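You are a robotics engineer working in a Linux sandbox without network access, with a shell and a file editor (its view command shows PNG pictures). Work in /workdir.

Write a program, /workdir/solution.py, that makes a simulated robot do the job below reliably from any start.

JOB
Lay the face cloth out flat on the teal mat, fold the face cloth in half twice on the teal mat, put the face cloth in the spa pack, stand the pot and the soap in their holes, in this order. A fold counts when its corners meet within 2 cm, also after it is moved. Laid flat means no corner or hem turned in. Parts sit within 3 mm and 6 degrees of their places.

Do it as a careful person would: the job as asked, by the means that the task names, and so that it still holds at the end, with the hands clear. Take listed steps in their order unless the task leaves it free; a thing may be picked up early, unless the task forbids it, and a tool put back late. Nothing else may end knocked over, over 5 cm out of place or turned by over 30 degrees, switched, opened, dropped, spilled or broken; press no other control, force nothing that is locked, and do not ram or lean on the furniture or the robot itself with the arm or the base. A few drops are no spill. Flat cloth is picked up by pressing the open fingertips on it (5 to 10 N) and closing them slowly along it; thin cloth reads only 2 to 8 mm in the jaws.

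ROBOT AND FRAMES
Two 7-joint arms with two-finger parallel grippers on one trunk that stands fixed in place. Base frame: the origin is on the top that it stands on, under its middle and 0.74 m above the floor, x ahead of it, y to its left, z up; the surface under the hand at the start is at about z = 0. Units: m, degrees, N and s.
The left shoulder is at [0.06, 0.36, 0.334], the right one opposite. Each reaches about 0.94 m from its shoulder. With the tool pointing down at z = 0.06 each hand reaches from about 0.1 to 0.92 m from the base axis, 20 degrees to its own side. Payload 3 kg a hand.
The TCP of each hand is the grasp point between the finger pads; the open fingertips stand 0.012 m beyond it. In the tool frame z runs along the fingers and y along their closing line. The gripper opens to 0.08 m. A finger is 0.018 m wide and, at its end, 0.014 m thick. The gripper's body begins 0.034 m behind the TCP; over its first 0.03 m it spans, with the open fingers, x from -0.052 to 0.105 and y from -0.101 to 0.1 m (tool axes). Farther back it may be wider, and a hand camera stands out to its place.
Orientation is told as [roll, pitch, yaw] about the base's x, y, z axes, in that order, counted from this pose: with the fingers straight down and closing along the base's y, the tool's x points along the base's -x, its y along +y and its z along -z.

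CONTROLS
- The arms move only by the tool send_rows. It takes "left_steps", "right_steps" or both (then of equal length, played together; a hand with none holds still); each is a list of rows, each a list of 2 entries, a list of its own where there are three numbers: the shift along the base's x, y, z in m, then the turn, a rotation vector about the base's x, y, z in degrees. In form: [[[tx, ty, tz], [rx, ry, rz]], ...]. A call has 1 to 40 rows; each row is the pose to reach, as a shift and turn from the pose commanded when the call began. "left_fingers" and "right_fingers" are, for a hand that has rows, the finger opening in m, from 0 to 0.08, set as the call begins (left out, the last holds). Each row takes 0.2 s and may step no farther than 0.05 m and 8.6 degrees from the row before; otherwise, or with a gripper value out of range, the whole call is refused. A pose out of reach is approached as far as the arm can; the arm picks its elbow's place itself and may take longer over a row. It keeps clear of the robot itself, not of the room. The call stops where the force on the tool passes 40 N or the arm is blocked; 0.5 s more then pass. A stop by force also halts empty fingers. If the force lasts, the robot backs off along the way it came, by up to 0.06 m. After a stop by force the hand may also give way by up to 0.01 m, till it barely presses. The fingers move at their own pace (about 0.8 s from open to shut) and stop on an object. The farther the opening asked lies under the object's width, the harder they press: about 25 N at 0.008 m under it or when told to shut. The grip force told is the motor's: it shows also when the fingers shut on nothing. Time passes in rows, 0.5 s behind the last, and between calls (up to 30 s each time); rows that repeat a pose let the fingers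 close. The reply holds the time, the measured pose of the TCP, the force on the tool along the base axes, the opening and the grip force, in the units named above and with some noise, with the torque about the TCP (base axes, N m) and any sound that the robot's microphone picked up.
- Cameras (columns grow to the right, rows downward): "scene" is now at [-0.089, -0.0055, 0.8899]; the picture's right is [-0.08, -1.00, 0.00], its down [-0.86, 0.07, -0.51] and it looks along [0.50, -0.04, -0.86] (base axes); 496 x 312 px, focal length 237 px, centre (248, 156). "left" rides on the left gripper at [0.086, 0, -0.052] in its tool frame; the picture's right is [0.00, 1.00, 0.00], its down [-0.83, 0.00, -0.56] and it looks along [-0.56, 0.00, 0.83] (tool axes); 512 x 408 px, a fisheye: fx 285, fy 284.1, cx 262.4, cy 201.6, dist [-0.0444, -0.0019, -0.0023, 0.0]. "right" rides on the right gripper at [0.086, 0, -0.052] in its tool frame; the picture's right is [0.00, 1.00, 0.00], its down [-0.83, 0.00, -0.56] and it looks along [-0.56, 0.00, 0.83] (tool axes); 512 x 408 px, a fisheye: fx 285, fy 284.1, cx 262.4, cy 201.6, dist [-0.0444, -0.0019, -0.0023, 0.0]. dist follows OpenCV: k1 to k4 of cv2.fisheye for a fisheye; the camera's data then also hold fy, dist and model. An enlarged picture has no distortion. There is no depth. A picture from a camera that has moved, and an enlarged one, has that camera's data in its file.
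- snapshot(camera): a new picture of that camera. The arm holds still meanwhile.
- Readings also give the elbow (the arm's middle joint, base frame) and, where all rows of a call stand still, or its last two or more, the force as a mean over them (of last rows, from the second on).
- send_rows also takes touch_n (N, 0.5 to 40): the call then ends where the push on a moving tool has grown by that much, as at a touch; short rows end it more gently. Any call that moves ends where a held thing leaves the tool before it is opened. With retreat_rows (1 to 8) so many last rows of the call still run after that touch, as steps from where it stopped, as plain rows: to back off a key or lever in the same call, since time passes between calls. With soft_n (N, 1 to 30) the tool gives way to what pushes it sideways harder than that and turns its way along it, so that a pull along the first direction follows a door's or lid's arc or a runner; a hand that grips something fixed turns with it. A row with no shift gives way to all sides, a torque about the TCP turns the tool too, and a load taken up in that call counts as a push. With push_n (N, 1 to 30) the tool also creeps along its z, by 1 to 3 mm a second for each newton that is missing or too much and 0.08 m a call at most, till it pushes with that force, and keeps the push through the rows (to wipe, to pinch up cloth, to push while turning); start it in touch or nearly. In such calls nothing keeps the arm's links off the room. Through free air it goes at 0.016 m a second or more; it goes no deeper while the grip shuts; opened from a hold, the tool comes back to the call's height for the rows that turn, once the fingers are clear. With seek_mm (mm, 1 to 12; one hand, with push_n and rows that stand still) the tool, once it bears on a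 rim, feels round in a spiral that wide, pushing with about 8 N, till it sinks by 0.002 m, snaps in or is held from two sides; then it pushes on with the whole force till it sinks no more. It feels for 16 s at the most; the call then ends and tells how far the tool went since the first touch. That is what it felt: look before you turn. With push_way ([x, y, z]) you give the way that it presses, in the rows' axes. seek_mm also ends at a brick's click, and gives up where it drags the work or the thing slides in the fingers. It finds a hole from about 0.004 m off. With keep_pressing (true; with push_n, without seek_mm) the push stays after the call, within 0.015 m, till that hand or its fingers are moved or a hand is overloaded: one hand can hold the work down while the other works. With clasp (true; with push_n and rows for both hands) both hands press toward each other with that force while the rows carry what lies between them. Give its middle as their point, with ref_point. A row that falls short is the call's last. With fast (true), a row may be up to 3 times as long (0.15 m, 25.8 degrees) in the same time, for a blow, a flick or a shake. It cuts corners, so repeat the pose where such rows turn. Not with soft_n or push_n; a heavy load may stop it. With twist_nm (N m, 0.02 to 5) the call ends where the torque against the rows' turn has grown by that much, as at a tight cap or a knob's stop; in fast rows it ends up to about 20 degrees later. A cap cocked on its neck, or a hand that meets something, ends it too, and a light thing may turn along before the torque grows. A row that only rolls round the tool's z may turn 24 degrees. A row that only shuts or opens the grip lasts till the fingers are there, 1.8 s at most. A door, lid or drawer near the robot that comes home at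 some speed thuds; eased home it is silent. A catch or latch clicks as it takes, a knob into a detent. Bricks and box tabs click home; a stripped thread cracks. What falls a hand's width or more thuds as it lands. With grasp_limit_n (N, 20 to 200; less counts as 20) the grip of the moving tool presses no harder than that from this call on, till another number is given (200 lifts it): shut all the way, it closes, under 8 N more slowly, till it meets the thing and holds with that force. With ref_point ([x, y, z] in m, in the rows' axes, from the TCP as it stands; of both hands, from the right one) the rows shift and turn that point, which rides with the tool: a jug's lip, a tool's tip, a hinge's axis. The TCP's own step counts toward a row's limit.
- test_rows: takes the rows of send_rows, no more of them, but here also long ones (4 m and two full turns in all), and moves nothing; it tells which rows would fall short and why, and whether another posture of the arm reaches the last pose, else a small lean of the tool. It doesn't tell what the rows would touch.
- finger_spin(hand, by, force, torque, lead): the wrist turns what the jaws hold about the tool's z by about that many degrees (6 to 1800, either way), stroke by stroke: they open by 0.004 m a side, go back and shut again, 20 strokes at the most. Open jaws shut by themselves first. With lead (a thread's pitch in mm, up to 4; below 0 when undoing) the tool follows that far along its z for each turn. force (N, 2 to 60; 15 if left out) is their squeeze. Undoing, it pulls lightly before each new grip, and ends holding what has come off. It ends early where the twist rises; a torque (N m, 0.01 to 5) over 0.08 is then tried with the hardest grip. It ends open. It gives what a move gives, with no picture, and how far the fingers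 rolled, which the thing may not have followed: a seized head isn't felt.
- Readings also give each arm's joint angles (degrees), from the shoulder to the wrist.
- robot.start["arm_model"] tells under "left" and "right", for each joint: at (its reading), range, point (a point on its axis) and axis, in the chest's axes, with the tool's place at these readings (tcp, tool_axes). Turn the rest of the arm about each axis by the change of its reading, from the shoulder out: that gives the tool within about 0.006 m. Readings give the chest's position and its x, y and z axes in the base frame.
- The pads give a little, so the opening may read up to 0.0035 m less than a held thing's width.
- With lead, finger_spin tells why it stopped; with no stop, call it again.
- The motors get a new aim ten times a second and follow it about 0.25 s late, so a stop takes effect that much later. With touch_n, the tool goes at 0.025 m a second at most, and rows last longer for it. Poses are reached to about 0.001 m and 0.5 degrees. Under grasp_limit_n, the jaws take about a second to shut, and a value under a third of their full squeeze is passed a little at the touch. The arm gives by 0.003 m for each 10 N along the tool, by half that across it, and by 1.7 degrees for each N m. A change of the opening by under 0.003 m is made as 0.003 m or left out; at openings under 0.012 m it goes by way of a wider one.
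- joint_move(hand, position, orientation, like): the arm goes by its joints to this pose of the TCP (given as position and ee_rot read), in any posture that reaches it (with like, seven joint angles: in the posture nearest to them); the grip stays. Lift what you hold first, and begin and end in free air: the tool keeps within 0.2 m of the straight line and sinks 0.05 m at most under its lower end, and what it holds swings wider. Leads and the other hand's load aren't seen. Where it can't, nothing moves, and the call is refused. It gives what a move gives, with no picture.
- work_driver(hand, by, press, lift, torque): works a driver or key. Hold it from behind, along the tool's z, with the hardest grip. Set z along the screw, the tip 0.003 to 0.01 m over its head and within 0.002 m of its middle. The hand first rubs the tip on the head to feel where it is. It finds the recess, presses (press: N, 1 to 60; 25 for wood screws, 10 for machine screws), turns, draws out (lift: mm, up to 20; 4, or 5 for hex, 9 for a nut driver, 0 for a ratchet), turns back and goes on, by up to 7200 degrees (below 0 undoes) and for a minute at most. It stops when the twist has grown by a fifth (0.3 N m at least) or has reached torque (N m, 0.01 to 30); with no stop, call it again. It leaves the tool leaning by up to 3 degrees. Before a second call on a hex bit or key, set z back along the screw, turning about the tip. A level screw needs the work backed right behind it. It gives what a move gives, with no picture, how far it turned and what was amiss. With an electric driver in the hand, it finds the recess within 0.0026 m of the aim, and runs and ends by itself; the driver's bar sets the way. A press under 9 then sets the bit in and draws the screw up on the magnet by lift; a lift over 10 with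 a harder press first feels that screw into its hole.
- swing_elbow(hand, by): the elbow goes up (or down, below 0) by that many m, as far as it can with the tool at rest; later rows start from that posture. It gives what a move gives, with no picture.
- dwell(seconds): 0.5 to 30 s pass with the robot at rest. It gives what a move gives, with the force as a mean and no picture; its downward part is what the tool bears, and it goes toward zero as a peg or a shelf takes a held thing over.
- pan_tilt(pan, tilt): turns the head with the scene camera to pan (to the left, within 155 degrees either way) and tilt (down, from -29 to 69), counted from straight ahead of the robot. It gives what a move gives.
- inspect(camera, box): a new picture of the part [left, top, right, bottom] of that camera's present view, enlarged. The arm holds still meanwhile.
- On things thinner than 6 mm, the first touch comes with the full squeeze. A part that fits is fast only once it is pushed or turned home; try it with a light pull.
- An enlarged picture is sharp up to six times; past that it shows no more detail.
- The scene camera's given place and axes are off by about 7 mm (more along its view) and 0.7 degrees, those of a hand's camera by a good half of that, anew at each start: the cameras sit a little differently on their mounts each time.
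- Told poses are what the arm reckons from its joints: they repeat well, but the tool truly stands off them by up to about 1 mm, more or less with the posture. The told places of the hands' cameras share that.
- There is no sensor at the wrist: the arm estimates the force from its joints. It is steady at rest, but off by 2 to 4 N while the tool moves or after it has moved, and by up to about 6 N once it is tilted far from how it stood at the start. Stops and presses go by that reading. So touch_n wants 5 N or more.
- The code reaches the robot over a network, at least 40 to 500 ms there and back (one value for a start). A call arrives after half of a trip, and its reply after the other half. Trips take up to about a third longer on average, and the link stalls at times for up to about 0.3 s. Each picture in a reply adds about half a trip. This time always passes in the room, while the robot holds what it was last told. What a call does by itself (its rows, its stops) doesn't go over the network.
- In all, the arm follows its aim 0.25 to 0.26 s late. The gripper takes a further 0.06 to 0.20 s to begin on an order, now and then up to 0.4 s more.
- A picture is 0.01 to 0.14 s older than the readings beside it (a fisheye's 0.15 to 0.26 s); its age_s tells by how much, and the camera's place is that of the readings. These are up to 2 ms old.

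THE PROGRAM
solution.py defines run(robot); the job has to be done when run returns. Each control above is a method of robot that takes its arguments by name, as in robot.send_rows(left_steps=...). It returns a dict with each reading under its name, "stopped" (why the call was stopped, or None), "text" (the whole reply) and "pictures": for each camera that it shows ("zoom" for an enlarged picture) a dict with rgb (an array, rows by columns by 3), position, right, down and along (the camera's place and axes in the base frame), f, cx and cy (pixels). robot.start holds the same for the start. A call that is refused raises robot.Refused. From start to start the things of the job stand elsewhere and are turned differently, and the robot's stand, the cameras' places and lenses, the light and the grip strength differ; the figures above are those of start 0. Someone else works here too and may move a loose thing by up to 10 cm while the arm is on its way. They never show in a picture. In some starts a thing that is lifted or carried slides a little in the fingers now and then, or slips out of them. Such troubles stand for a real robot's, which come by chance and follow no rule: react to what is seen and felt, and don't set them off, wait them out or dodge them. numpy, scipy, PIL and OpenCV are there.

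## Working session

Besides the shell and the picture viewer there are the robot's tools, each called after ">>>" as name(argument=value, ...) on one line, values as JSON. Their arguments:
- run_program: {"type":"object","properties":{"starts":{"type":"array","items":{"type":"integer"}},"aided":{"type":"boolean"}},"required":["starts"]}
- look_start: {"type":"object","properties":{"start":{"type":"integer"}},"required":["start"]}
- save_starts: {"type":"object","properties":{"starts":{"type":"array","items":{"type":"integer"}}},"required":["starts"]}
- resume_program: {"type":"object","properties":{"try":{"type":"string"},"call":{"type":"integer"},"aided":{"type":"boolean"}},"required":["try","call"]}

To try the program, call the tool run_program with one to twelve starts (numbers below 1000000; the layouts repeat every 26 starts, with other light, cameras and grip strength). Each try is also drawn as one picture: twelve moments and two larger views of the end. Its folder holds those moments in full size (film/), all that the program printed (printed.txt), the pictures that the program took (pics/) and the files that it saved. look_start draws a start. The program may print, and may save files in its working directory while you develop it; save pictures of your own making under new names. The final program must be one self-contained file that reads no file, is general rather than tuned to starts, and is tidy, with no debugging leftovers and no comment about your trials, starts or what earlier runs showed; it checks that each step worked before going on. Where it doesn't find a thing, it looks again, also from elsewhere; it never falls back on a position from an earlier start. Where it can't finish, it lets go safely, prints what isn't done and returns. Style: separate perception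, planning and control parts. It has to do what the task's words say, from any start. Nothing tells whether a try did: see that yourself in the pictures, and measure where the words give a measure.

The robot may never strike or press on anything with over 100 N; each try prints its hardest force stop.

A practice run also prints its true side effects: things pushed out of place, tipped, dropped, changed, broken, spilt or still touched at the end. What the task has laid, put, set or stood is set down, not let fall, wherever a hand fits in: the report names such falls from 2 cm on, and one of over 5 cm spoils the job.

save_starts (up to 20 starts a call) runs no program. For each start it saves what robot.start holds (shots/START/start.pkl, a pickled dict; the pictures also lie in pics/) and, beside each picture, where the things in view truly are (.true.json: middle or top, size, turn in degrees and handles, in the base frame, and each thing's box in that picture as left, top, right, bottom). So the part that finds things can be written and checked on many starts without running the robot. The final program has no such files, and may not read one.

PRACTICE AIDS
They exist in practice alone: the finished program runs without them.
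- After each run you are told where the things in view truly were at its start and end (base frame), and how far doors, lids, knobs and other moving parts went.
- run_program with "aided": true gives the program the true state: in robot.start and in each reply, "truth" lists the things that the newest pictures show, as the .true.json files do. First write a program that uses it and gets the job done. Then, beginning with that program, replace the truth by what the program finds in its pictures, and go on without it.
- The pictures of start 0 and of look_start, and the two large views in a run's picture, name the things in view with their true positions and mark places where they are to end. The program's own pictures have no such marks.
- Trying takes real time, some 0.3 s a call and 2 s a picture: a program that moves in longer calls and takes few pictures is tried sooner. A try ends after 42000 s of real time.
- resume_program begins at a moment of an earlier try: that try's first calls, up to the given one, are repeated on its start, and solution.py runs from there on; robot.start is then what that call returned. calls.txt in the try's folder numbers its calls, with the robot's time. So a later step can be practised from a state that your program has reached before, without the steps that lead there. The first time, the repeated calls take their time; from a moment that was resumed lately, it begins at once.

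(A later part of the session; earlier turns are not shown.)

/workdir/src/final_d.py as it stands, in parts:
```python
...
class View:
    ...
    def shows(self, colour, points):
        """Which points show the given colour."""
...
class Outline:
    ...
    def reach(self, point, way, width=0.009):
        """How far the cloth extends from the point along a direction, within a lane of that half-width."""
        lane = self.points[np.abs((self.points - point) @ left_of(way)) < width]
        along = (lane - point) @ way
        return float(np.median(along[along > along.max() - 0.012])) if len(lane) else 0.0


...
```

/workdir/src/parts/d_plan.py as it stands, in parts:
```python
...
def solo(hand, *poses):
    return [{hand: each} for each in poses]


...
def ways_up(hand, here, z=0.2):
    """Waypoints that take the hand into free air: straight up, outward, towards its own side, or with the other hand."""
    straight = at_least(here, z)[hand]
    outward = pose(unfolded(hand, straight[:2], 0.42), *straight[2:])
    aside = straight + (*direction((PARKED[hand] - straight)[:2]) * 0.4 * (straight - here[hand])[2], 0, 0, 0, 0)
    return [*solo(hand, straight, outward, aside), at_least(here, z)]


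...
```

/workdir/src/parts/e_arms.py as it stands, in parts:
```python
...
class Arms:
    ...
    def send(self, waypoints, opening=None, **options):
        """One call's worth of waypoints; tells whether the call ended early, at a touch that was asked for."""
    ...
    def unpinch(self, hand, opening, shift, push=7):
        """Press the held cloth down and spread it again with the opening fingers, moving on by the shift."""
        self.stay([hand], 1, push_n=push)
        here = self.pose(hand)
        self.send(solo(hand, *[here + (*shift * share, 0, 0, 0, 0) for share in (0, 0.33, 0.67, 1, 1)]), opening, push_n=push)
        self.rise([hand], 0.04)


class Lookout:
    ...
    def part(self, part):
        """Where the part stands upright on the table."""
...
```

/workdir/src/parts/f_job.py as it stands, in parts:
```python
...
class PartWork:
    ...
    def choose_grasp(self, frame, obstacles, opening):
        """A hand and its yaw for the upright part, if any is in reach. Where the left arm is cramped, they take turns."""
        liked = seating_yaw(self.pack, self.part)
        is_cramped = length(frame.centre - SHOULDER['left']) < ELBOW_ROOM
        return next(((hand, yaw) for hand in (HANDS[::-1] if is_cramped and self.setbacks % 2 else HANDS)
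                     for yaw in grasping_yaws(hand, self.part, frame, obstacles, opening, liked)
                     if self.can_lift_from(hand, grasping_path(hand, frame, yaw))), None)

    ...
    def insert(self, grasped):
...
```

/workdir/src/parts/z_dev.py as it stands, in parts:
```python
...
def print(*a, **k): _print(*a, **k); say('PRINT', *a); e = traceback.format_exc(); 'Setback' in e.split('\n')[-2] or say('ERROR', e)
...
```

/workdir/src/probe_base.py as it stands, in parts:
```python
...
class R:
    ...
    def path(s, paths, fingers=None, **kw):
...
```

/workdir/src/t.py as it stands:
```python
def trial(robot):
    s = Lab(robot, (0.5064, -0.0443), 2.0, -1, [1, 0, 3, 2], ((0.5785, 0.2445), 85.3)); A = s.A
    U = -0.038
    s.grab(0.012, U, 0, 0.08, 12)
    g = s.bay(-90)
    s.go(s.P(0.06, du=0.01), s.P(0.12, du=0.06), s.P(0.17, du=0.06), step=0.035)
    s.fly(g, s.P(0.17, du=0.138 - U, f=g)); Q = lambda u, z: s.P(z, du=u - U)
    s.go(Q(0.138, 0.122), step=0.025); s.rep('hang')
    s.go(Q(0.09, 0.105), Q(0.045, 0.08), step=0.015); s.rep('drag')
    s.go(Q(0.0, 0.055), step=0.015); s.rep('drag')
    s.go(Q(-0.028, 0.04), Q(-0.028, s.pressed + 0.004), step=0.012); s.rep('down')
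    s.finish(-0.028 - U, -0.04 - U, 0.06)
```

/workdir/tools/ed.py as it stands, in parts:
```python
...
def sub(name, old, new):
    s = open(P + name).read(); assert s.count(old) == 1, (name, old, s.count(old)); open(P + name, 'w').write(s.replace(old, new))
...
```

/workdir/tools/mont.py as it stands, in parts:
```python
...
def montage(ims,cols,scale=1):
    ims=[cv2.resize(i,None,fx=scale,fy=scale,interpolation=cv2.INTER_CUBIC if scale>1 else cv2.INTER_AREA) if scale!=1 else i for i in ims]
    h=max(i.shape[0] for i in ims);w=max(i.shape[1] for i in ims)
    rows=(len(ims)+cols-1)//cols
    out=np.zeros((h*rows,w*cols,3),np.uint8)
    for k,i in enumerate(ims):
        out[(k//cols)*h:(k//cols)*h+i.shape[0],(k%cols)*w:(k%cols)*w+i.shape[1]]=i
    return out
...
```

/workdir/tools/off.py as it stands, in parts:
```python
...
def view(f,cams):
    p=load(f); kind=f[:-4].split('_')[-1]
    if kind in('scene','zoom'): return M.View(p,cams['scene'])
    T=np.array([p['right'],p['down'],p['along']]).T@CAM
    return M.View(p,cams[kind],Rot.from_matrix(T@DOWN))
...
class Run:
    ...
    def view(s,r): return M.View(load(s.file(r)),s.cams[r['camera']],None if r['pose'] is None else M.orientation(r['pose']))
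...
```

```bash
cd /workdir && grep -n "kinds = \[np.select" -B8 -A8 src/parts/b_see.py; awk 'length>120{print FILENAME": "FNR": "length}' src/parts/[a-f]_*.py
```

```text
373-
374-
375-def fit_lie(views, part, near):
376-    """The lie that best accounts for where the part's colour, white and other colours are seen."""
377-    points, normals = part.surface()
378-    shares, grid = colour_shares(part, points), Grid.around(near, 0.16, 0.001)
379-    odds = np.log([shares / 0.02, (0.94 - shares) / 0.55, np.full(len(points), 0.15)])
380-    ground = raised(grid.xy, 0)
381:    kinds = [np.select([view.shows(part.colour, ground), *(view.shows(other, ground) for other in ('teal', 'green', 'pink'))],
382-                       [0, 2, 2, 2], 1) for view in views]
383-
384-    def axes_of(angles):
385-        return Rotation.from_euler('ZXY', angles, degrees=True).inv().as_matrix()
386-
387-    def misfit(states):
388-        axes, total = axes_of(states[3:].T), 0
389-        for view, kind in zip(views, kinds):
src/parts/b_see.py: 117: 122
src/parts/b_see.py: 381: 126
src/parts/c_cloth.py: 121: 121
src/parts/d_plan.py: 65: 121
src/parts/d_plan.py: 148: 121
src/parts/d_plan.py: 174: 123
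src/parts/d_plan.py: 214: 122
src/parts/d_plan.py: 321: 121
src/parts/e_arms.py: 182: 126
src/parts/f_job.py: 320: 122
```

```bash
cd /workdir && cat src/parts/b_see.py src/parts/c_cloth.py | head -330
```

```text
# ======================================================================================
# Perception
# ======================================================================================

@dataclass
class Camera:
    """What has been learnt about a camera: its colour cast and its shift and turn on its mount."""
    cast: np.ndarray = None
    mount: np.ndarray = field(default_factory=lambda: np.zeros(6))


class Grid:
    """A level raster over the table; columns run along x and rows along y."""

    def __init__(self, xs, ys, cell):
        self.cell = cell
        self.xy = np.stack(np.meshgrid(np.arange(*xs, cell), np.arange(*ys, cell)), -1)

    @classmethod
    def around(cls, centre, half, cell):
        return cls(centre[0] + np.array([-half, half]), centre[1] + np.array([-half, half]), cell)

    def world(self, pixels):
        return self.xy[0, 0] + np.asarray(pixels, float) * self.cell

    def blobs(self, mask, least_area):
        """The outlines (counter-clockwise) and areas of the mask's patches, the largest first."""
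        contours = cv2.findContours(mask.astype(np.uint8), cv2.RETR_EXTERNAL, cv2.CHAIN_APPROX_NONE)[0]
        found = [(self.world(c[::-1, 0]), cv2.contourArea(c) * self.cell ** 2) for c in contours]
        return sorted((blob for blob in found if blob[1] >= least_area), key=lambda blob: -blob[1])


TABLE = Grid(*WORKSPACE, 0.002)


class View:
    """One picture, with the means to look up what it shows at points of the base frame."""

    def __init__(self, picture, camera, wrist=None):
        self.picture, self.camera, self.wrist = picture, camera, wrist
        self.rgb = np.asarray(picture['rgb'], np.float32)
        if camera.cast is None:
            camera.cast = colour_cast([self])

    def pose(self, mount=None):
        """The camera's place and its axes (as rows), put right for how it sits on its mount."""
        mount = self.camera.mount if mount is None else mount
        place = np.array(self.picture['position'], float)
        axes = np.array([self.picture[name] for name in ('right', 'down', 'along')], float)
        if self.wrist is None:
            return place, axes
        return place + self.wrist.apply(mount[:3]), Rotation.from_rotvec(self.wrist.apply(mount[3:])).apply(axes)

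    @property
    def place(self):
        return self.pose()[0]

    def project(self, points):
        place, axes = self.pose()
        x, y, z = np.moveaxis((points - place) @ axes.T, -1, 0)
        lens = self.picture
        if lens.get('model') == 'fisheye':
            radius = np.hypot(x, y) + 1e-12
            angle = np.arctan2(radius, z)
            scale = angle * (1 + sum(k * angle ** (2 * i + 2) for i, k in enumerate(lens['dist']))) / radius
        else:
            scale = 1 / np.maximum(z, 1e-6)
        return np.stack([lens['cx'] + lens['f'] * x * scale, lens['cy'] + lens.get('fy', lens['f']) * y * scale], -1)

    def sees(self, points):
        """Which points lie in the picture and clear of the hand's own fingers."""
        pixels = self.project(points)
        seen = ((pixels > 2) & (pixels < np.array(self.rgb.shape[1::-1]) - 2)).all(-1)
        if self.wrist is not None:
            rays = (points - self.place) @ self.wrist.as_matrix()
            seen &= rays[..., 0] < -1.15 * rays[..., 2]
            if self.picture.get('model') == 'fisheye':
                seen &= np.linalg.norm(pixels - (self.picture['cx'], self.picture['cy']), axis=-1) < 270
        return seen

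    def sample(self, image, points):
        pixels = self.project(points) - 0.5
        return map_coordinates(image, [pixels[..., 1], pixels[..., 0]], order=1, mode='nearest')

    @cached_property
    def logs(self):
        return np.log(cv2.GaussianBlur(self.rgb, (0, 0), 0.7) + 8)

    def tints(self, points):
        """How red and how blue the well lit ones of these points are, against their green."""
        points = points[self.sees(points)]
        logs = np.stack([self.sample(self.logs[..., i], points) for i in range(3)], -1)
        return (logs[:, [0, 2]] - logs[:, [1]])[(logs[:, 1] > np.log(70)) & (logs.max(1) < np.log(255))]

    @cached_property
    def light(self):
        return self.logs.mean(-1)

    @cached_property
    def red(self):
        return self.logs[..., 0] - self.logs[..., 1] - self.camera.cast[0]

    @cached_property
    def blue(self):
        return self.logs[..., 2] - self.logs[..., 1] - self.camera.cast[1]

    def is_clipped(self, channel, points, level=246):
        """Where too much light has cut that channel off, which makes things look pale."""
        return self.sample(self.logs[..., channel], points) > np.log(level + 8)

    def shows(self, colour, points):
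        """Which points show the given colour."""
        red, blue = self.sample(self.red, points), self.sample(self.blue, points)
        tests = {
            'pink': lambda: ((red > 0.14) & (blue > -0.12)
                             | (red > 0) & (blue > 0.04) & self.is_clipped(0, points) & ~self.is_clipped(1, points, 251)),
            'teal': lambda: (red < -0.16) & (blue > -0.08),
            'green': lambda: (red < -0.04) & (blue < -0.13),
            'yellow': lambda: (red > 0.05) & (blue < -0.4),
            'blue': lambda: (blue > 0.15) & (blue + red > 0.05),
            'grey': lambda: np.hypot(red, blue) < 0.1,
        }
        return tests[colour]()

    def mask(self, colour, grid, z):
        points = raised(grid.xy, z)
        return self.shows(colour, points) & self.sees(points)

    def edges(self, raster, blur):
        """How steeply the brightness changes over a raster of points."""
        return gaussian_gradient_magnitude(self.sample(self.logs[..., 1], raster), blur) * self.sees(raster)

    def steps(self, image, points, normals, reach):
        """How far along each level normal the image falls off most steeply, and by how much."""
        offsets = np.linspace(-reach, reach, 41)
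        profiles = self.sample(image, points[:, None] + offsets[None, :, None] * raised(normals, 0)[:, None])
        pixel = np.median(np.linalg.norm(points - self.place, axis=1)) / self.picture['f']
        spread = max(0.8 * pixel / (offsets[1] - offsets[0]), 1.0)
        fall = -gaussian_filter1d(profiles, spread, axis=1, order=1, mode='nearest')
        rows, best = np.arange(len(points)), fall[:, 1:-1].argmax(1) + 1
        before, peak, after = fall[rows, best - 1], fall[rows, best], fall[rows, best + 1]
        fraction = np.clip(0.5 * (before - after) / np.minimum(before - 2 * peak + after, -1e-9), -1, 1)
        strength = np.where((peak >= before) & (peak >= after), peak * spread * 2.5, 0)
        return offsets[best] + fraction * (offsets[1] - offsets[0]), strength


def colour_cast(views, mat=None):
    """The tint of the grey table top: the commonest tint in the views, leaving out the mat if its place is known."""
    points = TABLE.xy[::4, ::4].reshape(-1, 2)
    if mat:
        points = points[np.abs(mat.local(points)).max(1) > MAT / 2 + 0.02]
    tints = np.vstack([view.tints(raised(points, 0)) for view in views])
    cast = np.zeros(2)
    for radius in (np.inf, 0.2, 0.12, 0.06):
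        near = tints[np.linalg.norm(tints - cast, axis=1) < radius]
        cast = np.median(near, 0) if len(near) else cast
    return cast


def tidy(mask, opening=3, closing=3):
    mask = cv2.morphologyEx(mask.astype(np.uint8), cv2.MORPH_OPEN, np.ones((opening, opening), np.uint8))
    return cv2.morphologyEx(mask, cv2.MORPH_CLOSE, np.ones((closing, closing), np.uint8))


# ---- the mat, and the hand cameras by it ----

def find_mat(view):
    for outline, area in TABLE.blobs(tidy(view.mask('teal', TABLE, 0), 5), 0.5 * MAT ** 2):
        frame, size = enclosing_box(outline)
        if np.abs(size - MAT).max() < 0.04:
            return Frame(frame.centre, nearest_turn(frame.yaw, 0, 90))
    return None


def mat_edge_rays(view, mat, reach):
    """Rays to the mat's edge in the camera's axes, and the edge's normals in the mat's axes."""
    local, normals = box_outline((MAT, MAT), margin=0.012, step=0.006)
    points, outward = raised(mat.world(local), 0), normals @ mat.axes
    offsets, strength = view.steps(-view.logs[..., 0], points, outward, reach)
    points = points + raised(outward * offsets[:, None], 0)
    aside = raised(outward * 0.005, 0)
    good = (strength > 0.15) & view.sees(points + aside) & view.shows('teal', points - aside)
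    good &= view.shows('grey', points + aside)
    place, axes = view.pose()
    return (points[good] - place) @ axes.T, normals[good]


def calibrate(views, mat):
    """Fit the mat's place and the cameras' seats to the mat's edges; the cameras' seats and casts are updated."""
    cameras = list({id(view.camera): view.camera for view in views}.values())
    for camera in cameras:
        camera.cast = colour_cast([view for view in views if view.camera is camera], mat)
    slots = [3 + 6 * [id(camera) for camera in cameras].index(id(view.camera)) for view in views]
    doubt = np.tile([0.004] * 3 + [0.007] * 3, len(cameras))
    state = np.concatenate([mat.centre, [np.radians(mat.yaw)], *[camera.mount for camera in cameras]])
    for reach in (0.02, 0.006, 0.003):
        edges = [mat_edge_rays(view, mat, reach) for view in views]

        def misfit(state):
            frame, misses = Frame(state[:2], np.degrees(state[2])), []
            for view, slot, (rays, normals) in zip(views, slots, edges):
                place, axes = view.pose(state[slot:slot + 6])
                rays = rays @ axes
                hits = place[:2] - rays[:, :2] * place[2] / rays[:, 2:]
                misses.append(((frame.local(hits) * normals).sum(1) - MAT / 2) / 0.0006)
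            return np.concatenate(misses + [state[3:] / doubt])

        state = least_squares(misfit, state, loss='soft_l1' if reach > 0.01 else 'cauchy', x_scale=0.005).x
        mat = Frame(state[:2], np.degrees(state[2]))
        for view, slot in zip(views, slots):
            view.camera.mount = state[slot:slot + 6]
    misses = misfit(state)[:-len(doubt)]
    return mat if np.sum(np.abs(misses) < 2) > 40 * len(views) else None


# ---- rigid things ----

@dataclass
class Edge:
    """The outline of a block or a hole between two heights; its image is high inside and low outside."""
    outline: tuple
    low: float
    high: float
    image: callable
    hollow: bool = False

    def trace(self, view, frame, reach):
        """The outline's points that the view shows: where they belong, their normals, and the rays' ends."""
        local, normals = self.outline
        points, outward = frame.world(local), normals @ frame.axes
        wall_shows = (((view.place[:2] - points) * outward).sum(1) > 0) != self.hollow
        points = raised(points, frame.z + np.where(wall_shows, self.low, self.high))
        offsets, strength = view.steps(self.image(view), points, outward, reach)
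        found = strength > max(0.08, 0.3 * np.percentile(strength, 75))
        ends = points[found] + raised(outward * offsets[:, None], 0)[found]
        towards = view.place - ends
        return local[found], normals[found], ends[:, :2], towards[:, :2] / towards[:, 2:]


def fit_frame(views, frame, edge, reaches, turn=True, lift=False):
    """Move the frame till the edge matches the pictures; gives it and the share of the edge that fits."""
    for reach in reaches:
        local, normals, ends, slopes = map(np.concatenate, zip(*[edge.trace(view, frame, reach) for view in views]))
        if len(local) < 12:
            return frame, 0.0

        def moved(change):
            return Frame(frame.centre + change[:2], frame.yaw + turn * change[2] * 1000, frame.z + lift * change[3])

        def misfit(change):
            seen = moved(change).local(ends + slopes * lift * change[3])
            return np.append(((seen - local) * normals).sum(1) - change[4], change[2:] * (0.01, 0.05, 1 + 3 * lift))

        fit = least_squares(misfit, np.zeros(5), loss='cauchy', f_scale=reach / 5, x_scale=0.001)
        frame = moved(fit.x)
    return frame, float(np.sum(np.abs(fit.fun[:-3]) < 0.0012) / (len(views) * len(edge.outline[0])))


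def match_rim(grid, image, size, yaws):
    """The frame in which a rectangle's outline covers the highest mean of the image, and that mean."""
    half = int(length(size) / 2 / grid.cell) + 2
    image = np.pad(image.astype(np.float32), half)
    outline = box_outline(size, margin=0.012, step=grid.cell)[0]
    best = (None, -np.inf)
    for yaw in yaws:
        stencil = np.zeros((2 * half + 1,) * 2, np.float32)
        columns, rows = np.rint(Frame(np.zeros(2), yaw).world(outline) / grid.cell + half).astype(int).T
        stencil[rows, columns] = 1
        _, score, _, spot = cv2.minMaxLoc(cv2.matchTemplate(image, stencil / stencil.sum(), cv2.TM_CCORR))
        if score > best[1]:
            best = (Frame(grid.world(spot), float(yaw)), score)
    return best


def find_tray(view, near):
    """The tray by its bright rim, headed to the left."""
    grid = Grid.around(near, 0.24, 0.002)
    points = raised(grid.xy, TRAY_RIM - 0.001)
    light = cv2.GaussianBlur(view.sample(view.light, points), (0, 0), 0.8)
    ridge = np.minimum(cv2.morphologyEx(light, cv2.MORPH_TOPHAT, np.ones((7, 7), np.uint8)), 0.2) * view.sees(points)
    frame, score = match_rim(grid, ridge, np.array(TRAY) - 0.004, np.arange(0, 180, 1.5))
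    return frame if score > 0.07 else None


def find_pack(view):
    """The pack by its green walls, headed towards its end with the holes."""
    green = view.mask('green', TABLE, PACK_RIM - 0.004).astype(np.float32)
    frame, score = match_rim(TABLE, cv2.GaussianBlur(green, (0, 0), 1.5), np.array(PACK) - 0.005, range(0, 180, 3))
    if score < 0.3:
        return None
    end = np.array([(x, y) for x in (0.075, 0.128) for y in np.linspace(-0.08, 0.08, 17)])
    teal = [view.shows('teal', raised(frame.world(end * sign), INSERT_TOP)).mean() for sign in (1, -1)]
    return Frame(frame.centre, frame.yaw + 180 * (teal[1] > teal[0])) if max(teal) > 0.25 else None


def hole_edge(part):
    return Edge(part.hole_outline(), HOLE_FLOOR, INSERT_TOP, lambda view: view.light, hollow=True)


def fit_pack(view, pack):
    """The pack's frame from a picture taken above it."""
    rim = Edge(box_outline(PACK, margin=0.01), 0, PACK_RIM, lambda view: -view.blue)
    fitted, share = fit_frame([view], pack, rim, (0.012, 0.005, 0.003))
    return fitted if share > 0.2 else pack


def fit_hole(view, pack, part):
    """The pack's frame, put right so that the part's hole lies where a close picture shows it."""
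    pack, share = fit_frame([view], pack, hole_edge(part), (0.007, 0.003, 0.002), turn=not part.is_round)
    return pack if share > 0.6 else None


def spot_part(view, part, z):
    """The part's rough frame, from the patches of its colour taken to lie at that height."""
    mask = view.mask(part.colour, TABLE, z)
    spread = cv2.dilate(mask.astype(np.uint8), np.ones((int(0.7 * max(part.size) / TABLE.cell),) * 2, np.uint8))
    count, labels = cv2.connectedComponents(spread)
    patches = sorted((TABLE.xy[mask & (labels == label)] for label in range(1, count)), key=len, reverse=True)
    for patch in patches:
        frame, size = enclosing_box(patch)
        if len(patch) * TABLE.cell ** 2 > 0.15 * np.prod(part.size) and size[0] < max(part.size) + 0.05:
            return Frame(frame.centre, frame.yaw - 90, z - part.height)
    return None


def fit_part(views, part, frame, lift=False):
    """The frame of the upright part, and the share of its outline that fits."""
    if part.is_round:
        edge = Edge(part.outline(), part.height - LID, part.height, lambda view: view.blue - 0.5 * view.light)
```

```bash
cd /workdir && PYTHONPATH=tools python3 - <<'E'
from ed import *
sub('b_see.py', '''    kinds = [np.select([view.shows(part.colour, ground), *(view.shows(other, ground) for other in ('teal', 'green', 'pink'))],
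                       [0, 2, 2, 2], 1) for view in views]
''', '''    kinds = [np.select([view.shows(colour, ground) for colour in (part.colour, 'teal', 'green', 'pink')],
                       [0, 2, 2, 2], 1) for view in views]
''')
sub('e_arms.py', '''        self.send(solo(hand, *[here + (*shift * share, 0, 0, 0, 0) for share in (0, 0.33, 0.67, 1, 1)]), opening, push_n=push)
''', '''        stroke = solo(hand, *[here + (*shift * share, 0, 0, 0, 0) for share in (0, 0.33, 0.67, 1, 1)])
        self.send(stroke, opening, push_n=push)
''')
sub('d_plan.py', '"""Waypoints that take the hand into free air: straight up, outward, towards its own side, or with the other hand."""',
    '"""Waypoints that take the hand into free air: straight up, outward, to its own side, or with the other hand."""')
sub('f_job.py', '"""A hand and its yaw for the upright part, if any is in reach. Where the left arm is cramped, they take turns."""',
    '"""A hand and its yaw for the upright part, if any is in reach. Near the left shoulder the hands take turns."""')
E
tools/build.sh && cp solution.py src/final_e.py && cp -r src/parts src/parts71 && md5sum solution.py && (python3 -m pyflakes solution.py 2>&1 | head); grep -n "open(\|pickle\|truth\|DEV\|import os\|print(" solution.py; diff <(cat src/final_d.py) solution.py
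```

```text
2096 solution.py
ae0797266c7f049bc5c595bc21049ca0  solution.py
python3.13: No module named pyflakes
1853:                print('Not done: the cloth is in the pack, but its corners are not seen to meet within 2 cm')
2083:            print(f'Not done: {name} ({trouble})', *(f'Not done: {later}' for later, _ in steps[index + 1:]), sep='\n')
541c541
<     kinds = [np.select([view.shows(part.colour, ground), *(view.shows(other, ground) for other in ('teal', 'green', 'pink'))],
---
>     kinds = [np.select([view.shows(colour, ground) for colour in (part.colour, 'teal', 'green', 'pink')],
796a797
> ELBOW_ROOM = 0.31
842a844,849
> def unfolded(hand, xy, distance=ELBOW_ROOM):
>     """The place, or the nearest one that is at least that far from the shoulder."""
>     away = xy - SHOULDER[hand]
>     return SHOULDER[hand] + direction(away) * max(length(away), distance)
> 
> 
844c851
<     """Waypoints that take the hand into free air: straight up, slanting towards its own side, or with the other hand."""
---
>     """Waypoints that take the hand into free air: straight up, outward, to its own side, or with the other hand."""
846,847c853,855
<     aside = direction((PARKED[hand] - straight)[:2]) * 0.4 * (straight - here[hand])[2]
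<     return [*solo(hand, straight, straight + (*aside, 0, 0, 0, 0)), at_least(here, z)]
---
>     outward = pose(unfolded(hand, straight[:2], 0.42), *straight[2:])
>     aside = straight + (*direction((PARKED[hand] - straight)[:2]) * 0.4 * (straight - here[hand])[2], 0, 0, 0, 0)
>     return [*solo(hand, straight, outward, aside), at_least(here, z)]
1099,1100c1107,1109
<     yaws = [first_yaw] + [yaw] * (len(places) - 1)
<     return solo(hand, *[pose(xy, CARRY_HEIGHT + grip_height, yaw) for xy, yaw in zip(places, yaws)])
---
>     """Lift at the first place, on a slant if the arm is too tightly bent to go straight up, and pass over the others."""
>     stations = [(unfolded(hand, places[0]), first_yaw), *((xy, yaw) for xy in places[1:])]
>     return solo(hand, *[pose(xy, CARRY_HEIGHT + grip_height, yaw) for xy, yaw in stations])
1374c1383,1384
<         self.send(solo(hand, *[here + (*shift * share, 0, 0, 0, 0) for share in (0, 0.33, 0.67, 1, 1)]), opening, push_n=push)
---
>         stroke = solo(hand, *[here + (*shift * share, 0, 0, 0, 0) for share in (0, 0.33, 0.67, 1, 1)])
>         self.send(stroke, opening, push_n=push)
1510,1512c1520,1526
<         """The pack's frame as it best tells the part's hole."""
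<         view = self.close_up(pack.world(part.hole), seating_yaw(pack, part))
<         return fit_hole(view, pack, part) or pack
---
>         """The pack's frame as it best tells the part's hole. If the hole is not seen there, the pack is found anew."""
>         for _ in range(2):
>             fitted = fit_hole(self.close_up(pack.world(part.hole), seating_yaw(pack, part)), pack, part)
>             if fitted:
>                 return fitted
>             pack = self.pack()
>         return pack
1851c1865
<         self.misses = 0
---
>         self.misses = self.setbacks = 0
1874c1888
<         """A hand and its yaw for the upright part, if any is in reach."""
---
>         """A hand and its yaw for the upright part, if any is in reach. Near the left shoulder the hands take turns."""
1876c1890,1891
<         return next(((hand, yaw) for hand in HANDS
---
>         is_cramped = length(frame.centre - SHOULDER['left']) < ELBOW_ROOM
>         return next(((hand, yaw) for hand in (HANDS[::-1] if is_cramped and self.setbacks % 2 else HANDS)
1931a1947,1948
>         if proud > INSERT_TOP - HOLE_FLOOR + 0.007:
>             raise Setback(f'the {part.name} meets something on the way to its hole')
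2054a2072
>                 self.setbacks += 1
```

>>> run_program(starts=[4004,4005,4006,4007,4008,4009,4010,4011,4012,4013,4014,4015])

```text
start 4004: the program ran to its end; ended at 2273 s after 1265 calls; force stops 0; side effects: none; picture: runs/071_start4004/film.png
truly, at the start (base frame, m): face cloth middle [0.298, -0.378, 0.018], its own corners [[0.174, -0.421, 0.016], [0.349, -0.494, 0.007], [0.415, -0.358, 0.007], [0.242, -0.256, 0.011]], 40% lying open; teal mat top [0.5, -0.11, 0.0], turned 90.0 degrees; spa pack top [0.576, 0.206, 0.004], turned 85.0 degrees; spa pack middle [0.579, 0.244, 0.018], turned 85.0 degrees; night cream pot middle [0.403, 0.186, 0.016], turned 102.0 degrees; boxed soap middle [0.375, 0.302, 0.014], turned 14.0 degrees; face cloth tray middle [0.3, -0.377, 0.02], turned 67.0 degrees
truly, at the end (base frame, m): face cloth middle [0.572, 0.206, 0.019], its own corners [[0.615, 0.113, 0.011], [0.618, 0.114, 0.021], [0.606, 0.118, 0.029], [0.618, 0.127, 0.009]], 25% lying open; teal mat top [0.5, -0.11, 0.0], turned 90.0 degrees; spa pack top [0.576, 0.206, 0.004], turned 85.0 degrees; spa pack middle [0.579, 0.244, 0.018], turned 85.0 degrees; night cream pot middle [0.64, 0.342, 0.024], turned 59.0 degrees; boxed soap middle [0.553, 0.349, 0.022], turned 86.0 degrees; face cloth tray middle [0.301, -0.375, 0.02], turned 68.0 degrees

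start 4005: the program ran to its end; ended at 837 s after 392 calls; force stops 0; side effects: none; picture: runs/071_start4005/film.png
truly, at the start (base frame, m): face cloth middle [0.292, -0.282, 0.018], its own corners [[0.208, -0.384, 0.016], [0.395, -0.355, 0.007], [0.381, -0.204, 0.007], [0.181, -0.208, 0.011]], 40% lying open; teal mat top [0.5, -0.01, 0.0], turned 90.0 degrees; spa pack top [0.567, 0.307, 0.004], turned 90.0 degrees; spa pack middle [0.567, 0.345, 0.018], turned 90.0 degrees; night cream pot middle [0.375, 0.286, 0.016], turned 88.0 degrees; boxed soap middle [0.387, 0.362, 0.014], turned 117.0 degrees; face cloth tray middle [0.292, -0.28, 0.02], turned 99.0 degrees
truly, at the end (base frame, m): face cloth middle [0.568, 0.3, 0.018], its own corners [[0.635, 0.383, 0.01], [0.638, 0.374, 0.02], [0.627, 0.372, 0.027], [0.635, 0.374, 0.007]], 27% lying open; teal mat top [0.5, -0.01, 0.0], turned 90.0 degrees; spa pack top [0.568, 0.307, 0.004], turned 90.0 degrees; spa pack middle [0.568, 0.345, 0.018], turned 90.0 degrees; night cream pot middle [0.621, 0.449, 0.024], turned 88.0 degrees; boxed soap middle [0.534, 0.449, 0.022], turned 90.0 degrees; face cloth tray middle [0.292, -0.275, 0.02], turned 99.0 degrees

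start 4006: the program ran to its end; ended at 780 s after 397 calls; force stops 0; side effects: none; picture: runs/071_start4006/film.png
truly, at the start (base frame, m): face cloth middle [0.415, -0.277, 0.018], its own corners [[0.288, -0.312, 0.016], [0.457, -0.397, 0.007], [0.533, -0.265, 0.007], [0.367, -0.152, 0.011]], 40% lying open; teal mat top [0.5, -0.06, 0.0], turned 90.0 degrees; spa pack top [0.545, 0.489, 0.004], turned -81.0 degrees; spa pack middle [0.551, 0.451, 0.018], turned -81.0 degrees; night cream pot middle [0.418, 0.243, 0.016], turned 101.0 degrees; boxed soap middle [0.347, 0.32, 0.014], turned -52.0 degrees; face cloth tray middle [0.416, -0.276, 0.02], turned 64.0 degrees
truly, at the end (base frame, m): face cloth middle [0.537, 0.481, 0.019], its own corners [[0.579, 0.578, 0.018], [0.575, 0.566, 0.008], [0.576, 0.567, 0.027], [0.584, 0.569, 0.02]], 25% lying open; teal mat top [0.5, -0.06, 0.0], turned 90.0 degrees; spa pack top [0.545, 0.489, 0.004], turned -81.0 degrees; spa pack middle [0.551, 0.451, 0.018], turned -81.0 degrees; night cream pot middle [0.517, 0.341, 0.024], turned 102.0 degrees; boxed soap middle [0.603, 0.355, 0.022], turned -81.0 degrees; face cloth tray middle [0.424, -0.275, 0.02], turned 65.0 degrees

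start 4007: the program ran to its end; ended at 878 s after 517 calls; force stops 0; side effects: none; picture: runs/071_start4007/film.png
truly, at the start (base frame, m): face cloth middle [0.413, -0.248, 0.018], its own corners [[0.392, -0.378, 0.016], [0.54, -0.259, 0.007], [0.452, -0.136, 0.007], [0.28, -0.239, 0.011]], 40% lying open; teal mat top [0.5, -0.01, 0.0], turned 90.0 degrees; spa pack top [0.577, 0.305, 0.004], turned 87.0 degrees; spa pack middle [0.579, 0.343, 0.018], turned 87.0 degrees; night cream pot middle [0.401, 0.279, 0.016], turned 80.0 degrees; boxed soap middle [0.37, 0.351, 0.014], turned 114.0 degrees; face cloth tray middle [0.413, -0.246, 0.02], turned 129.0 degrees
truly, at the end (base frame, m): face cloth middle [0.572, 0.287, 0.019], its own corners [[0.637, 0.373, 0.013], [0.632, 0.356, 0.007], [0.624, 0.366, 0.026], [0.632, 0.364, 0.019]], 25% lying open; teal mat top [0.5, -0.01, 0.0], turned 90.0 degrees; spa pack top [0.574, 0.301, 0.004], turned 87.0 degrees; spa pack middle [0.576, 0.338, 0.018], turned 87.0 degrees; night cream pot middle [0.633, 0.438, 0.024], turned 79.0 degrees; boxed soap middle [0.546, 0.443, 0.022], turned 87.0 degrees; face cloth tray middle [0.406, -0.246, 0.02], turned 129.0 degrees

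start 4008: the program ran to its end; ended at 722 s after 393 calls; force stops 0; side effects: none; picture: runs/071_start4008/film.png
truly, at the start (base frame, m): face cloth middle [0.322, -0.268, 0.018], its own corners [[0.191, -0.284, 0.016], [0.346, -0.393, 0.007], [0.441, -0.274, 0.007], [0.294, -0.137, 0.011]], 40% lying open; teal mat top [0.5, -0.01, 0.0], turned 90.0 degrees; spa pack top [0.575, 0.305, 0.004], turned 89.0 degrees; spa pack middle [0.576, 0.343, 0.018], turned 89.0 degrees; night cream pot middle [0.41, 0.259, 0.016], turned 104.0 degrees; boxed soap middle [0.379, 0.374, 0.014], turned -87.0 degrees
truly, at the end (base frame, m): face cloth middle [0.556, 0.306, 0.02], its own corners [[0.594, 0.4, 0.016], [0.593, 0.391, 0.007], [0.598, 0.39, 0.026], [0.605, 0.393, 0.017]], 26% lying open; teal mat top [0.5, -0.01, 0.0], turned 90.0 degrees; spa pack top [0.576, 0.306, 0.004], turned 89.0 degrees; spa pack middle [0.577, 0.344, 0.018], turned 89.0 degrees; night cream pot middle [0.632, 0.445, 0.024], turned 103.0 degrees; boxed soap middle [0.545, 0.448, 0.022], turned -91.0 degrees; face cloth tray middle [0.33, -0.267, 0.02], turned 56.0 degrees

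start 4009: the program ran to its end; ended at 1188 s after 711 calls; force stops 0; side effects: none; picture: runs/071_start4009/film.png
truly, at the start (base frame, m): face cloth middle [0.379, -0.3, 0.018], its own corners [[0.293, -0.4, 0.016], [0.481, -0.376, 0.007], [0.471, -0.225, 0.007], [0.27, -0.223, 0.011]], 39% lying open; teal mat top [0.5, -0.01, 0.0], turned 90.0 degrees; spa pack top [0.577, 0.413, 0.004], turned -99.0 degrees; spa pack middle [0.571, 0.375, 0.018], turned -99.0 degrees; night cream pot middle [0.387, 0.277, 0.016], turned 86.0 degrees; boxed soap middle [0.338, 0.359, 0.014], turned -166.0 degrees; face cloth tray middle [0.38, -0.299, 0.02], turned 97.0 degrees
truly, at the end (base frame, m): face cloth middle [0.581, 0.407, 0.018], its own corners [[0.654, 0.482, 0.008], [0.656, 0.479, 0.02], [0.643, 0.478, 0.026], [0.652, 0.469, 0.007]], 26% lying open; teal mat top [0.5, -0.01, 0.0], turned 90.0 degrees; spa pack top [0.577, 0.413, 0.004], turned -99.0 degrees; spa pack middle [0.571, 0.375, 0.018], turned -99.0 degrees; night cream pot middle [0.504, 0.281, 0.024], turned 87.0 degrees; boxed soap middle [0.59, 0.269, 0.022], turned -99.0 degrees; face cloth tray middle [0.38, -0.298, 0.02], turned 97.0 degrees

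start 4010: the program ran to its end; ended at 1661 s after 906 calls; force stops 0; side effects: none; picture: runs/071_start4010/film.png
truly, at the start (base frame, m): face cloth middle [0.281, -0.318, 0.018], its own corners [[0.19, -0.414, 0.016], [0.379, -0.398, 0.007], [0.375, -0.247, 0.007], [0.175, -0.237, 0.011]], 40% lying open; teal mat top [0.5, -0.01, 0.0], turned 90.0 degrees; spa pack top [0.559, 0.308, 0.004], turned 80.0 degrees; spa pack middle [0.565, 0.345, 0.018], turned 80.0 degrees; night cream pot middle [0.371, 0.248, 0.016], turned 94.0 degrees; boxed soap middle [0.33, 0.356, 0.014], turned 54.0 degrees
truly, at the end (base frame, m): face cloth middle [0.555, 0.315, 0.019], its own corners [[0.603, 0.223, 0.009], [0.597, 0.237, 0.007], [0.606, 0.229, 0.024], [0.615, 0.227, 0.019]], 27% lying open; teal mat top [0.5, -0.01, 0.0], turned 90.0 degrees; spa pack top [0.559, 0.308, 0.004], turned 80.0 degrees; spa pack middle [0.565, 0.345, 0.018], turned 80.0 degrees; night cream pot middle [0.635, 0.438, 0.024], turned 92.0 degrees; boxed soap middle [0.547, 0.453, 0.022], turned 81.0 degrees; face cloth tray middle [0.281, -0.317, 0.02], turned 95.0 degrees

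start 4011: the program ran to its end; ended at 2705 s after 1368 calls; force stops 0; side effects: none; picture: runs/071_start4011/film.png
truly, at the start (base frame, m): face cloth middle [0.47, -0.232, 0.018], its own corners [[0.422, -0.355, 0.016], [0.591, -0.27, 0.007], [0.53, -0.131, 0.007], [0.341, -0.196, 0.011]], 40% lying open; teal mat top [0.5, -0.01, 0.0], turned 90.0 degrees; spa pack top [0.579, 0.299, 0.004], turned 91.0 degrees; spa pack middle [0.578, 0.337, 0.018], turned 91.0 degrees; night cream pot middle [0.414, 0.274, 0.016], turned 92.0 degrees; boxed soap middle [0.361, 0.355, 0.014], turned 111.0 degrees; face cloth tray middle [0.47, -0.231, 0.02], turned 117.0 degrees
truly, at the end (base frame, m): face cloth middle [0.573, 0.292, 0.019], its own corners [[0.638, 0.37, 0.012], [0.627, 0.364, 0.007], [0.635, 0.371, 0.024], [0.644, 0.37, 0.019]], 26% lying open; teal mat top [0.5, -0.01, 0.0], turned 90.0 degrees; spa pack top [0.579, 0.299, 0.004], turned 91.0 degrees; spa pack middle [0.578, 0.337, 0.018], turned 91.0 degrees; night cream pot middle [0.628, 0.441, 0.024], turned 92.0 degrees; boxed soap middle [0.542, 0.438, 0.022], turned 92.0 degrees; face cloth tray middle [0.467, -0.233, 0.02], turned 117.0 degrees

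start 4012: the program ran to its end; ended at 448 s after 299 calls; force stops 0; side effects: none; picture: runs/071_start4012/film.png
truly, at the start (base frame, m): face cloth middle [0.409, -0.317, 0.018], its own corners [[0.302, -0.393, 0.016], [0.49, -0.415, 0.007], [0.516, -0.266, 0.007], [0.322, -0.216, 0.011]], 40% lying open; teal mat top [0.5, -0.01, 0.0], turned 90.0 degrees; spa pack top [0.564, 0.307, 0.004], turned 88.0 degrees; spa pack middle [0.565, 0.345, 0.018], turned 88.0 degrees; night cream pot middle [0.408, 0.263, 0.016], turned 96.0 degrees; boxed soap middle [0.386, 0.364, 0.014], turned -144.0 degrees; face cloth tray middle [0.41, -0.316, 0.02], turned 83.0 degrees
truly, at the end (base frame, m): face cloth middle [0.564, 0.31, 0.019], its own corners [[0.612, 0.4, 0.011], [0.618, 0.397, 0.019], [0.604, 0.392, 0.025], [0.617, 0.393, 0.007]], 26% lying open; teal mat top [0.5, -0.01, 0.0], turned 90.0 degrees; spa pack top [0.564, 0.307, 0.004], turned 87.0 degrees; spa pack middle [0.566, 0.345, 0.018], turned 87.0 degrees; night cream pot middle [0.624, 0.445, 0.024], turned -35.0 degrees; boxed soap middle [0.536, 0.45, 0.022], turned 87.0 degrees; face cloth tray middle [0.41, -0.316, 0.02], turned 83.0 degrees

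start 4013: the program ran to its end; ended at 2084 s after 967 calls; force stops 0; side effects: none; picture: runs/071_start4013/film.png
truly, at the start (base frame, m): face cloth middle [0.339, -0.247, 0.018], its own corners [[0.259, -0.352, 0.016], [0.445, -0.317, 0.007], [0.426, -0.167, 0.007], [0.226, -0.177, 0.011]], 40% lying open; teal mat top [0.5, -0.01, 0.0], turned 90.0 degrees; spa pack top [0.577, 0.302, 0.004], turned 93.0 degrees; spa pack middle [0.575, 0.34, 0.018], turned 93.0 degrees; night cream pot middle [0.405, 0.259, 0.016], turned 93.0 degrees; boxed soap middle [0.331, 0.392, 0.014], turned -48.0 degrees; face cloth tray middle [0.34, -0.246, 0.02], turned 101.0 degrees
truly, at the end (base frame, m): face cloth middle [0.564, 0.294, 0.018], its own corners [[0.622, 0.378, 0.013], [0.627, 0.37, 0.021], [0.618, 0.367, 0.026], [0.622, 0.376, 0.007]], 27% lying open; teal mat top [0.5, -0.01, 0.0], turned 90.0 degrees; spa pack top [0.579, 0.303, 0.004], turned 93.0 degrees; spa pack middle [0.577, 0.341, 0.018], turned 93.0 degrees; night cream pot middle [0.623, 0.447, 0.024], turned 93.0 degrees; boxed soap middle [0.537, 0.442, 0.022], turned -87.0 degrees; face cloth tray middle [0.341, -0.245, 0.02], turned 101.0 degrees

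start 4014: the program ran to its end; ended at 5434 s after 3190 calls; force stops 0; side effects: none; picture: runs/071_start4014/film.png
truly, at the start (base frame, m): face cloth middle [0.335, -0.284, 0.018], its own corners [[0.204, -0.298, 0.016], [0.357, -0.409, 0.007], [0.454, -0.292, 0.007], [0.309, -0.153, 0.011]], 40% lying open; teal mat top [0.5, -0.01, 0.0], turned 90.0 degrees; spa pack top [0.56, 0.305, 0.004], turned 86.0 degrees; spa pack middle [0.562, 0.343, 0.018], turned 86.0 degrees; night cream pot middle [0.395, 0.258, 0.016], turned 79.0 degrees; boxed soap middle [0.355, 0.358, 0.014], turned -21.0 degrees
truly, at the end (base frame, m): face cloth middle [0.565, 0.308, 0.018], its own corners [[0.624, 0.221, 0.015], [0.628, 0.23, 0.018], [0.611, 0.235, 0.036], [0.626, 0.226, 0.007]], 27% lying open; teal mat top [0.5, -0.01, 0.0], turned 90.0 degrees; spa pack top [0.56, 0.305, 0.004], turned 86.0 degrees; spa pack middle [0.563, 0.343, 0.018], turned 86.0 degrees; night cream pot middle [0.622, 0.441, 0.024], turned 19.0 degrees; boxed soap middle [0.535, 0.449, 0.022], turned -94.0 degrees; face cloth tray middle [0.341, -0.284, 0.02], turned 54.0 degrees
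Not done: the cloth is in the pack, but its corners are not seen to meet within 2 cm

start 4015: the program ran to its end; ended at 1363 s after 771 calls; force stops 0; side effects: none; picture: runs/071_start4015/film.png
truly, at the start (base frame, m): face cloth middle [0.45, -0.257, 0.018], its own corners [[0.361, -0.354, 0.016], [0.55, -0.336, 0.007], [0.543, -0.184, 0.007], [0.343, -0.176, 0.011]], 40% lying open; teal mat top [0.5, -0.01, 0.0], turned 90.0 degrees; spa pack top [0.575, 0.421, 0.004], turned -86.0 degrees; spa pack middle [0.578, 0.383, 0.018], turned -86.0 degrees; night cream pot middle [0.41, 0.286, 0.016], turned 100.0 degrees; boxed soap middle [0.384, 0.374, 0.014], turned 131.0 degrees; face cloth tray middle [0.451, -0.255, 0.02], turned 96.0 degrees
truly, at the end (base frame, m): face cloth middle [0.569, 0.424, 0.018], its own corners [[0.626, 0.338, 0.009], [0.622, 0.352, 0.007], [0.625, 0.344, 0.025], [0.635, 0.34, 0.019]], 27% lying open; teal mat top [0.5, -0.01, 0.0], turned 90.0 degrees; spa pack top [0.575, 0.42, 0.004], turned -86.0 degrees; spa pack middle [0.578, 0.382, 0.018], turned -86.0 degrees; night cream pot middle [0.533, 0.275, 0.024], turned 100.0 degrees; boxed soap middle [0.62, 0.282, 0.022], turned 94.0 degrees; face cloth tray middle [0.453, -0.254, 0.02], turned 96.0 degrees
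```

```bash
cd /workdir && cat > tools/r71.py <<'E'
import numpy as np
D={
4004:([[0.615,0.113,0.011],[0.618,0.114,0.021],[0.606,0.118,0.029],[0.618,0.127,0.009]],(0.579,0.244),(0.579,0.244,85),(0.64,0.342,0.024),(0.553,0.349,0.022,86),(0.3,-0.377),(0.301,-0.375)),
4005:([[0.635,0.383,0.01],[0.638,0.374,0.02],[0.627,0.372,0.027],[0.635,0.374,0.007]],(0.567,0.345),(0.568,0.345,90),(0.621,0.449,0.024),(0.534,0.449,0.022,90),(0.292,-0.28),(0.292,-0.275)),
4006:([[0.579,0.578,0.018],[0.575,0.566,0.008],[0.576,0.567,0.027],[0.584,0.569,0.02]],(0.551,0.451),(0.551,0.451,-81),(0.517,0.341,0.024),(0.603,0.355,0.022,-81),(0.416,-0.276),(0.424,-0.275)),
4007:([[0.637,0.373,0.013],[0.632,0.356,0.007],[0.624,0.366,0.026],[0.632,0.364,0.019]],(0.579,0.343),(0.576,0.338,87),(0.633,0.438,0.024),(0.546,0.443,0.022,87),(0.413,-0.246),(0.406,-0.246)),
4008:([[0.594,0.4,0.016],[0.593,0.391,0.007],[0.598,0.39,0.026],[0.605,0.393,0.017]],(0.576,0.343),(0.577,0.344,89),(0.632,0.445,0.024),(0.545,0.448,0.022,-91),(0.323,-0.267),(0.33,-0.267)),
4009:([[0.654,0.482,0.008],[0.656,0.479,0.02],[0.643,0.478,0.026],[0.652,0.469,0.007]],(0.571,0.375),(0.571,0.375,-99),(0.504,0.281,0.024),(0.59,0.269,0.022,-99),(0.38,-0.299),(0.38,-0.298)),
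4010:([[0.603,0.223,0.009],[0.597,0.237,0.007],[0.606,0.229,0.024],[0.615,0.227,0.019]],(0.565,0.345),(0.565,0.345,80),(0.635,0.438,0.024),(0.547,0.453,0.022,81),(0.281,-0.317),(0.281,-0.317)),
4011:([[0.638,0.37,0.012],[0.627,0.364,0.007],[0.635,0.371,0.024],[0.644,0.37,0.019]],(0.578,0.337),(0.578,0.337,91),(0.628,0.441,0.024),(0.542,0.438,0.022,92),(0.47,-0.231),(0.467,-0.233)),
4012:([[0.612,0.4,0.011],[0.618,0.397,0.019],[0.604,0.392,0.025],[0.617,0.393,0.007]],(0.565,0.345),(0.566,0.345,87),(0.624,0.445,0.024),(0.536,0.45,0.022,87),(0.41,-0.316),(0.41,-0.316)),
4013:([[0.622,0.378,0.013],[0.627,0.37,0.021],[0.618,0.367,0.026],[0.622,0.376,0.007]],(0.575,0.34),(0.577,0.341,93),(0.623,0.447,0.024),(0.537,0.442,0.022,-87),(0.34,-0.246),(0.341,-0.245)),
4014:([[0.624,0.221,0.015],[0.628,0.23,0.018],[0.611,0.235,0.036],[0.626,0.226,0.007]],(0.562,0.343),(0.563,0.343,86),(0.622,0.441,0.024),(0.535,0.449,0.022,-94),(0.337,-0.284),(0.341,-0.284)),
4015:([[0.626,0.338,0.009],[0.622,0.352,0.007],[0.625,0.344,0.025],[0.635,0.34,0.019]],(0.578,0.383),(0.578,0.382,-86),(0.533,0.275,0.024),(0.62,0.282,0.022,94),(0.451,-0.255),(0.453,-0.254)),
}
E
tail -3 tools/r60.py >> tools/r71.py; python3 tools/r71.py; for d in runs/071_*; do echo $d $(cmp $d/solution.py solution.py && echo same) jm=$(grep -c joint_move $d/calls.txt) inspects=$(grep -c inspect $d/calls.txt) $(cat $d/printed.txt); done; ls runs/071_start4004/film; cat tools/mont.py; head -5 runs/071_start4004/calls.txt
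```

```text
runs/071_start4004 same jm=2 inspects=52
runs/071_start4005 same jm=1 inspects=16
runs/071_start4006 same jm=2 inspects=12
runs/071_start4007 same jm=0 inspects=20
runs/071_start4008 same jm=0 inspects=16
runs/071_start4009 same jm=0 inspects=32
runs/071_start4010 same jm=1 inspects=36
runs/071_start4011 same jm=1 inspects=56
runs/071_start4012 same jm=1 inspects=8
runs/071_start4013 same jm=2 inspects=44
runs/071_start4014 same jm=1 inspects=132 Not done: the cloth is in the pack, but its corners are not seen to meet within 2 cm
runs/071_start4015 same jm=0 inspects=32
00_0s.png
01_69s.png
02_118s.png
03_239s.png
04_455s.png
05_698s.png
06_823s.png
07_1128s.png
08_1495s.png
09_1929s.png
10_2066s.png
11_2273s.png
import sys,cv2,numpy as np
def montage(ims,cols,scale=1):
    ims=[cv2.resize(i,None,fx=scale,fy=scale,interpolation=cv2.INTER_CUBIC if scale>1 else cv2.INTER_AREA) if scale!=1 else i for i in ims]
    h=max(i.shape[0] for i in ims);w=max(i.shape[1] for i in ims)
    rows=(len(ims)+cols-1)//cols
    out=np.zeros((h*rows,w*cols,3),np.uint8)
    for k,i in enumerate(ims):
        out[(k//cols)*h:(k//cols)*h+i.shape[0],(k%cols)*w:(k%cols)*w+i.shape[1]]=i
    return out
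if __name__=='__main__':
    out,cols,scale=sys.argv[1],int(sys.argv[2]),float(sys.argv[3])
    ims=[]
    for f in sys.argv[4:]:
        im=cv2.imread(f)
        cv2.putText(im,'/'.join(f.split('/')[-3::2])[-30:],(3,12),0,0.4,(0,255,255),1)
        ims.append(im)
    cv2.imwrite(out,montage(ims,cols,scale))
1 0.1 s snapshot
2 1.8 s send_rows
3 3.0 s dwell
4 3.2 s snapshot
5 3.5 s snapshot  File "/workdir/tools/r71.py", line 16
    c=np.array(c); a=np.radians(p[2]); A=np.array([[np.cos(a),np.sin(a)],[-np.sin(a),np.cos(a)]])
IndentationError: unexpected indent
```

```bash
cd /workdir && head -15 tools/r71.py > tools/t.py && sed -n '/^for s,/,$p' tools/r60.py >> tools/t.py && mv tools/t.py tools/r71.py && python3 tools/r71.py
python3 - <<'E'
import sys,glob,cv2,re,os
sys.path.insert(0,'/workdir/tools')
from mont import montage
ims=[]
for d in sorted(glob.glob('/workdir/runs/071_*')):
    pics=sorted(glob.glob(d+'/pics/*left*.png'),key=lambda f:int(re.findall(r'\d+',os.path.basename(f))[0]))
    print(d,len(pics),os.path.basename(pics[-1]))
    im=cv2.imread(pics[-1]); cv2.putText(im,d[-4:],(5,25),0,0.9,(0,255,255),2); ims.append(im)
cv2.imwrite('/workdir/view/r71_end.png',montage(ims,4,0.8))
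E
```

```text
4004 gap xy 15.0 3d 25.0 | pot 0.7 z 0.024 | soap 1.4 z 0.022 turn 1 | pack moved 0 tray 2
4005 gap xy 13.6 3d 21.8 | pot 1.6 z 0.024 | soap 2.1 z 0.022 turn 0 | pack moved 1 tray 5
4006 gap xy 12.6 3d 19.1 | pot 0.8 z 0.024 | soap 0.5 z 0.022 turn 0 | pack moved 0 tray 8
4007 gap xy 17.7 3d 22.9 | pot 0.5 z 0.024 | soap 0.5 z 0.022 turn 0 | pack moved 6 tray 7
4008 gap xy 13.0 3d 19.7 | pot 2.1 z 0.024 | soap 2.2 z 0.022 turn 0 | pack moved 1 tray 7
4009 gap xy 13.2 3d 22.9 | pot 0.1 z 0.024 | soap 1.7 z 0.022 turn 0 | pack moved 0 tray 1
4010 gap xy 20.6 3d 23.8 | pot 1.3 z 0.024 | soap 0.5 z 0.022 turn 1 | pack moved 0 tray 0
4011 gap xy 18.0 3d 21.7 | pot 0.3 z 0.024 | soap 2.4 z 0.022 turn 1 | pack moved 0 tray 4
4012 gap xy 14.9 3d 22.2 | pot 1.2 z 0.024 | soap 0.5 z 0.022 turn 0 | pack moved 1 tray 0
4013 gap xy 11.7 3d 21.4 | pot 0.2 z 0.024 | soap 1.4 z 0.022 turn 0 | pack moved 2 tray 1
4014 gap xy 19.1 3d 33.9 | pot 1.5 z 0.024 | soap 0.8 z 0.022 turn 0 | pack moved 1 tray 4
4015 gap xy 17.7 3d 21.4 | pot 0.8 z 0.024 | soap 1.2 z 0.022 turn 0 | pack moved 1 tray 2
/workdir/runs/071_start4004 159 1314_left.png
/workdir/runs/071_start4005 58 423_left.png
/workdir/runs/071_start4006 51 430_left.png
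/workdir/runs/071_start4007 64 551_left.png
/workdir/runs/071_start4008 62 423_left.png
/workdir/runs/071_start4009 99 762_left.png
/workdir/runs/071_start4010 106 964_left.png
/workdir/runs/071_start4011 181 1421_left.png
/workdir/runs/071_start4012 61 333_left.png
/workdir/runs/071_start4013 110 1016_left.png
/workdir/runs/071_start4014 337 3256_left.png
/workdir/runs/071_start4015 92 814_left.png
```

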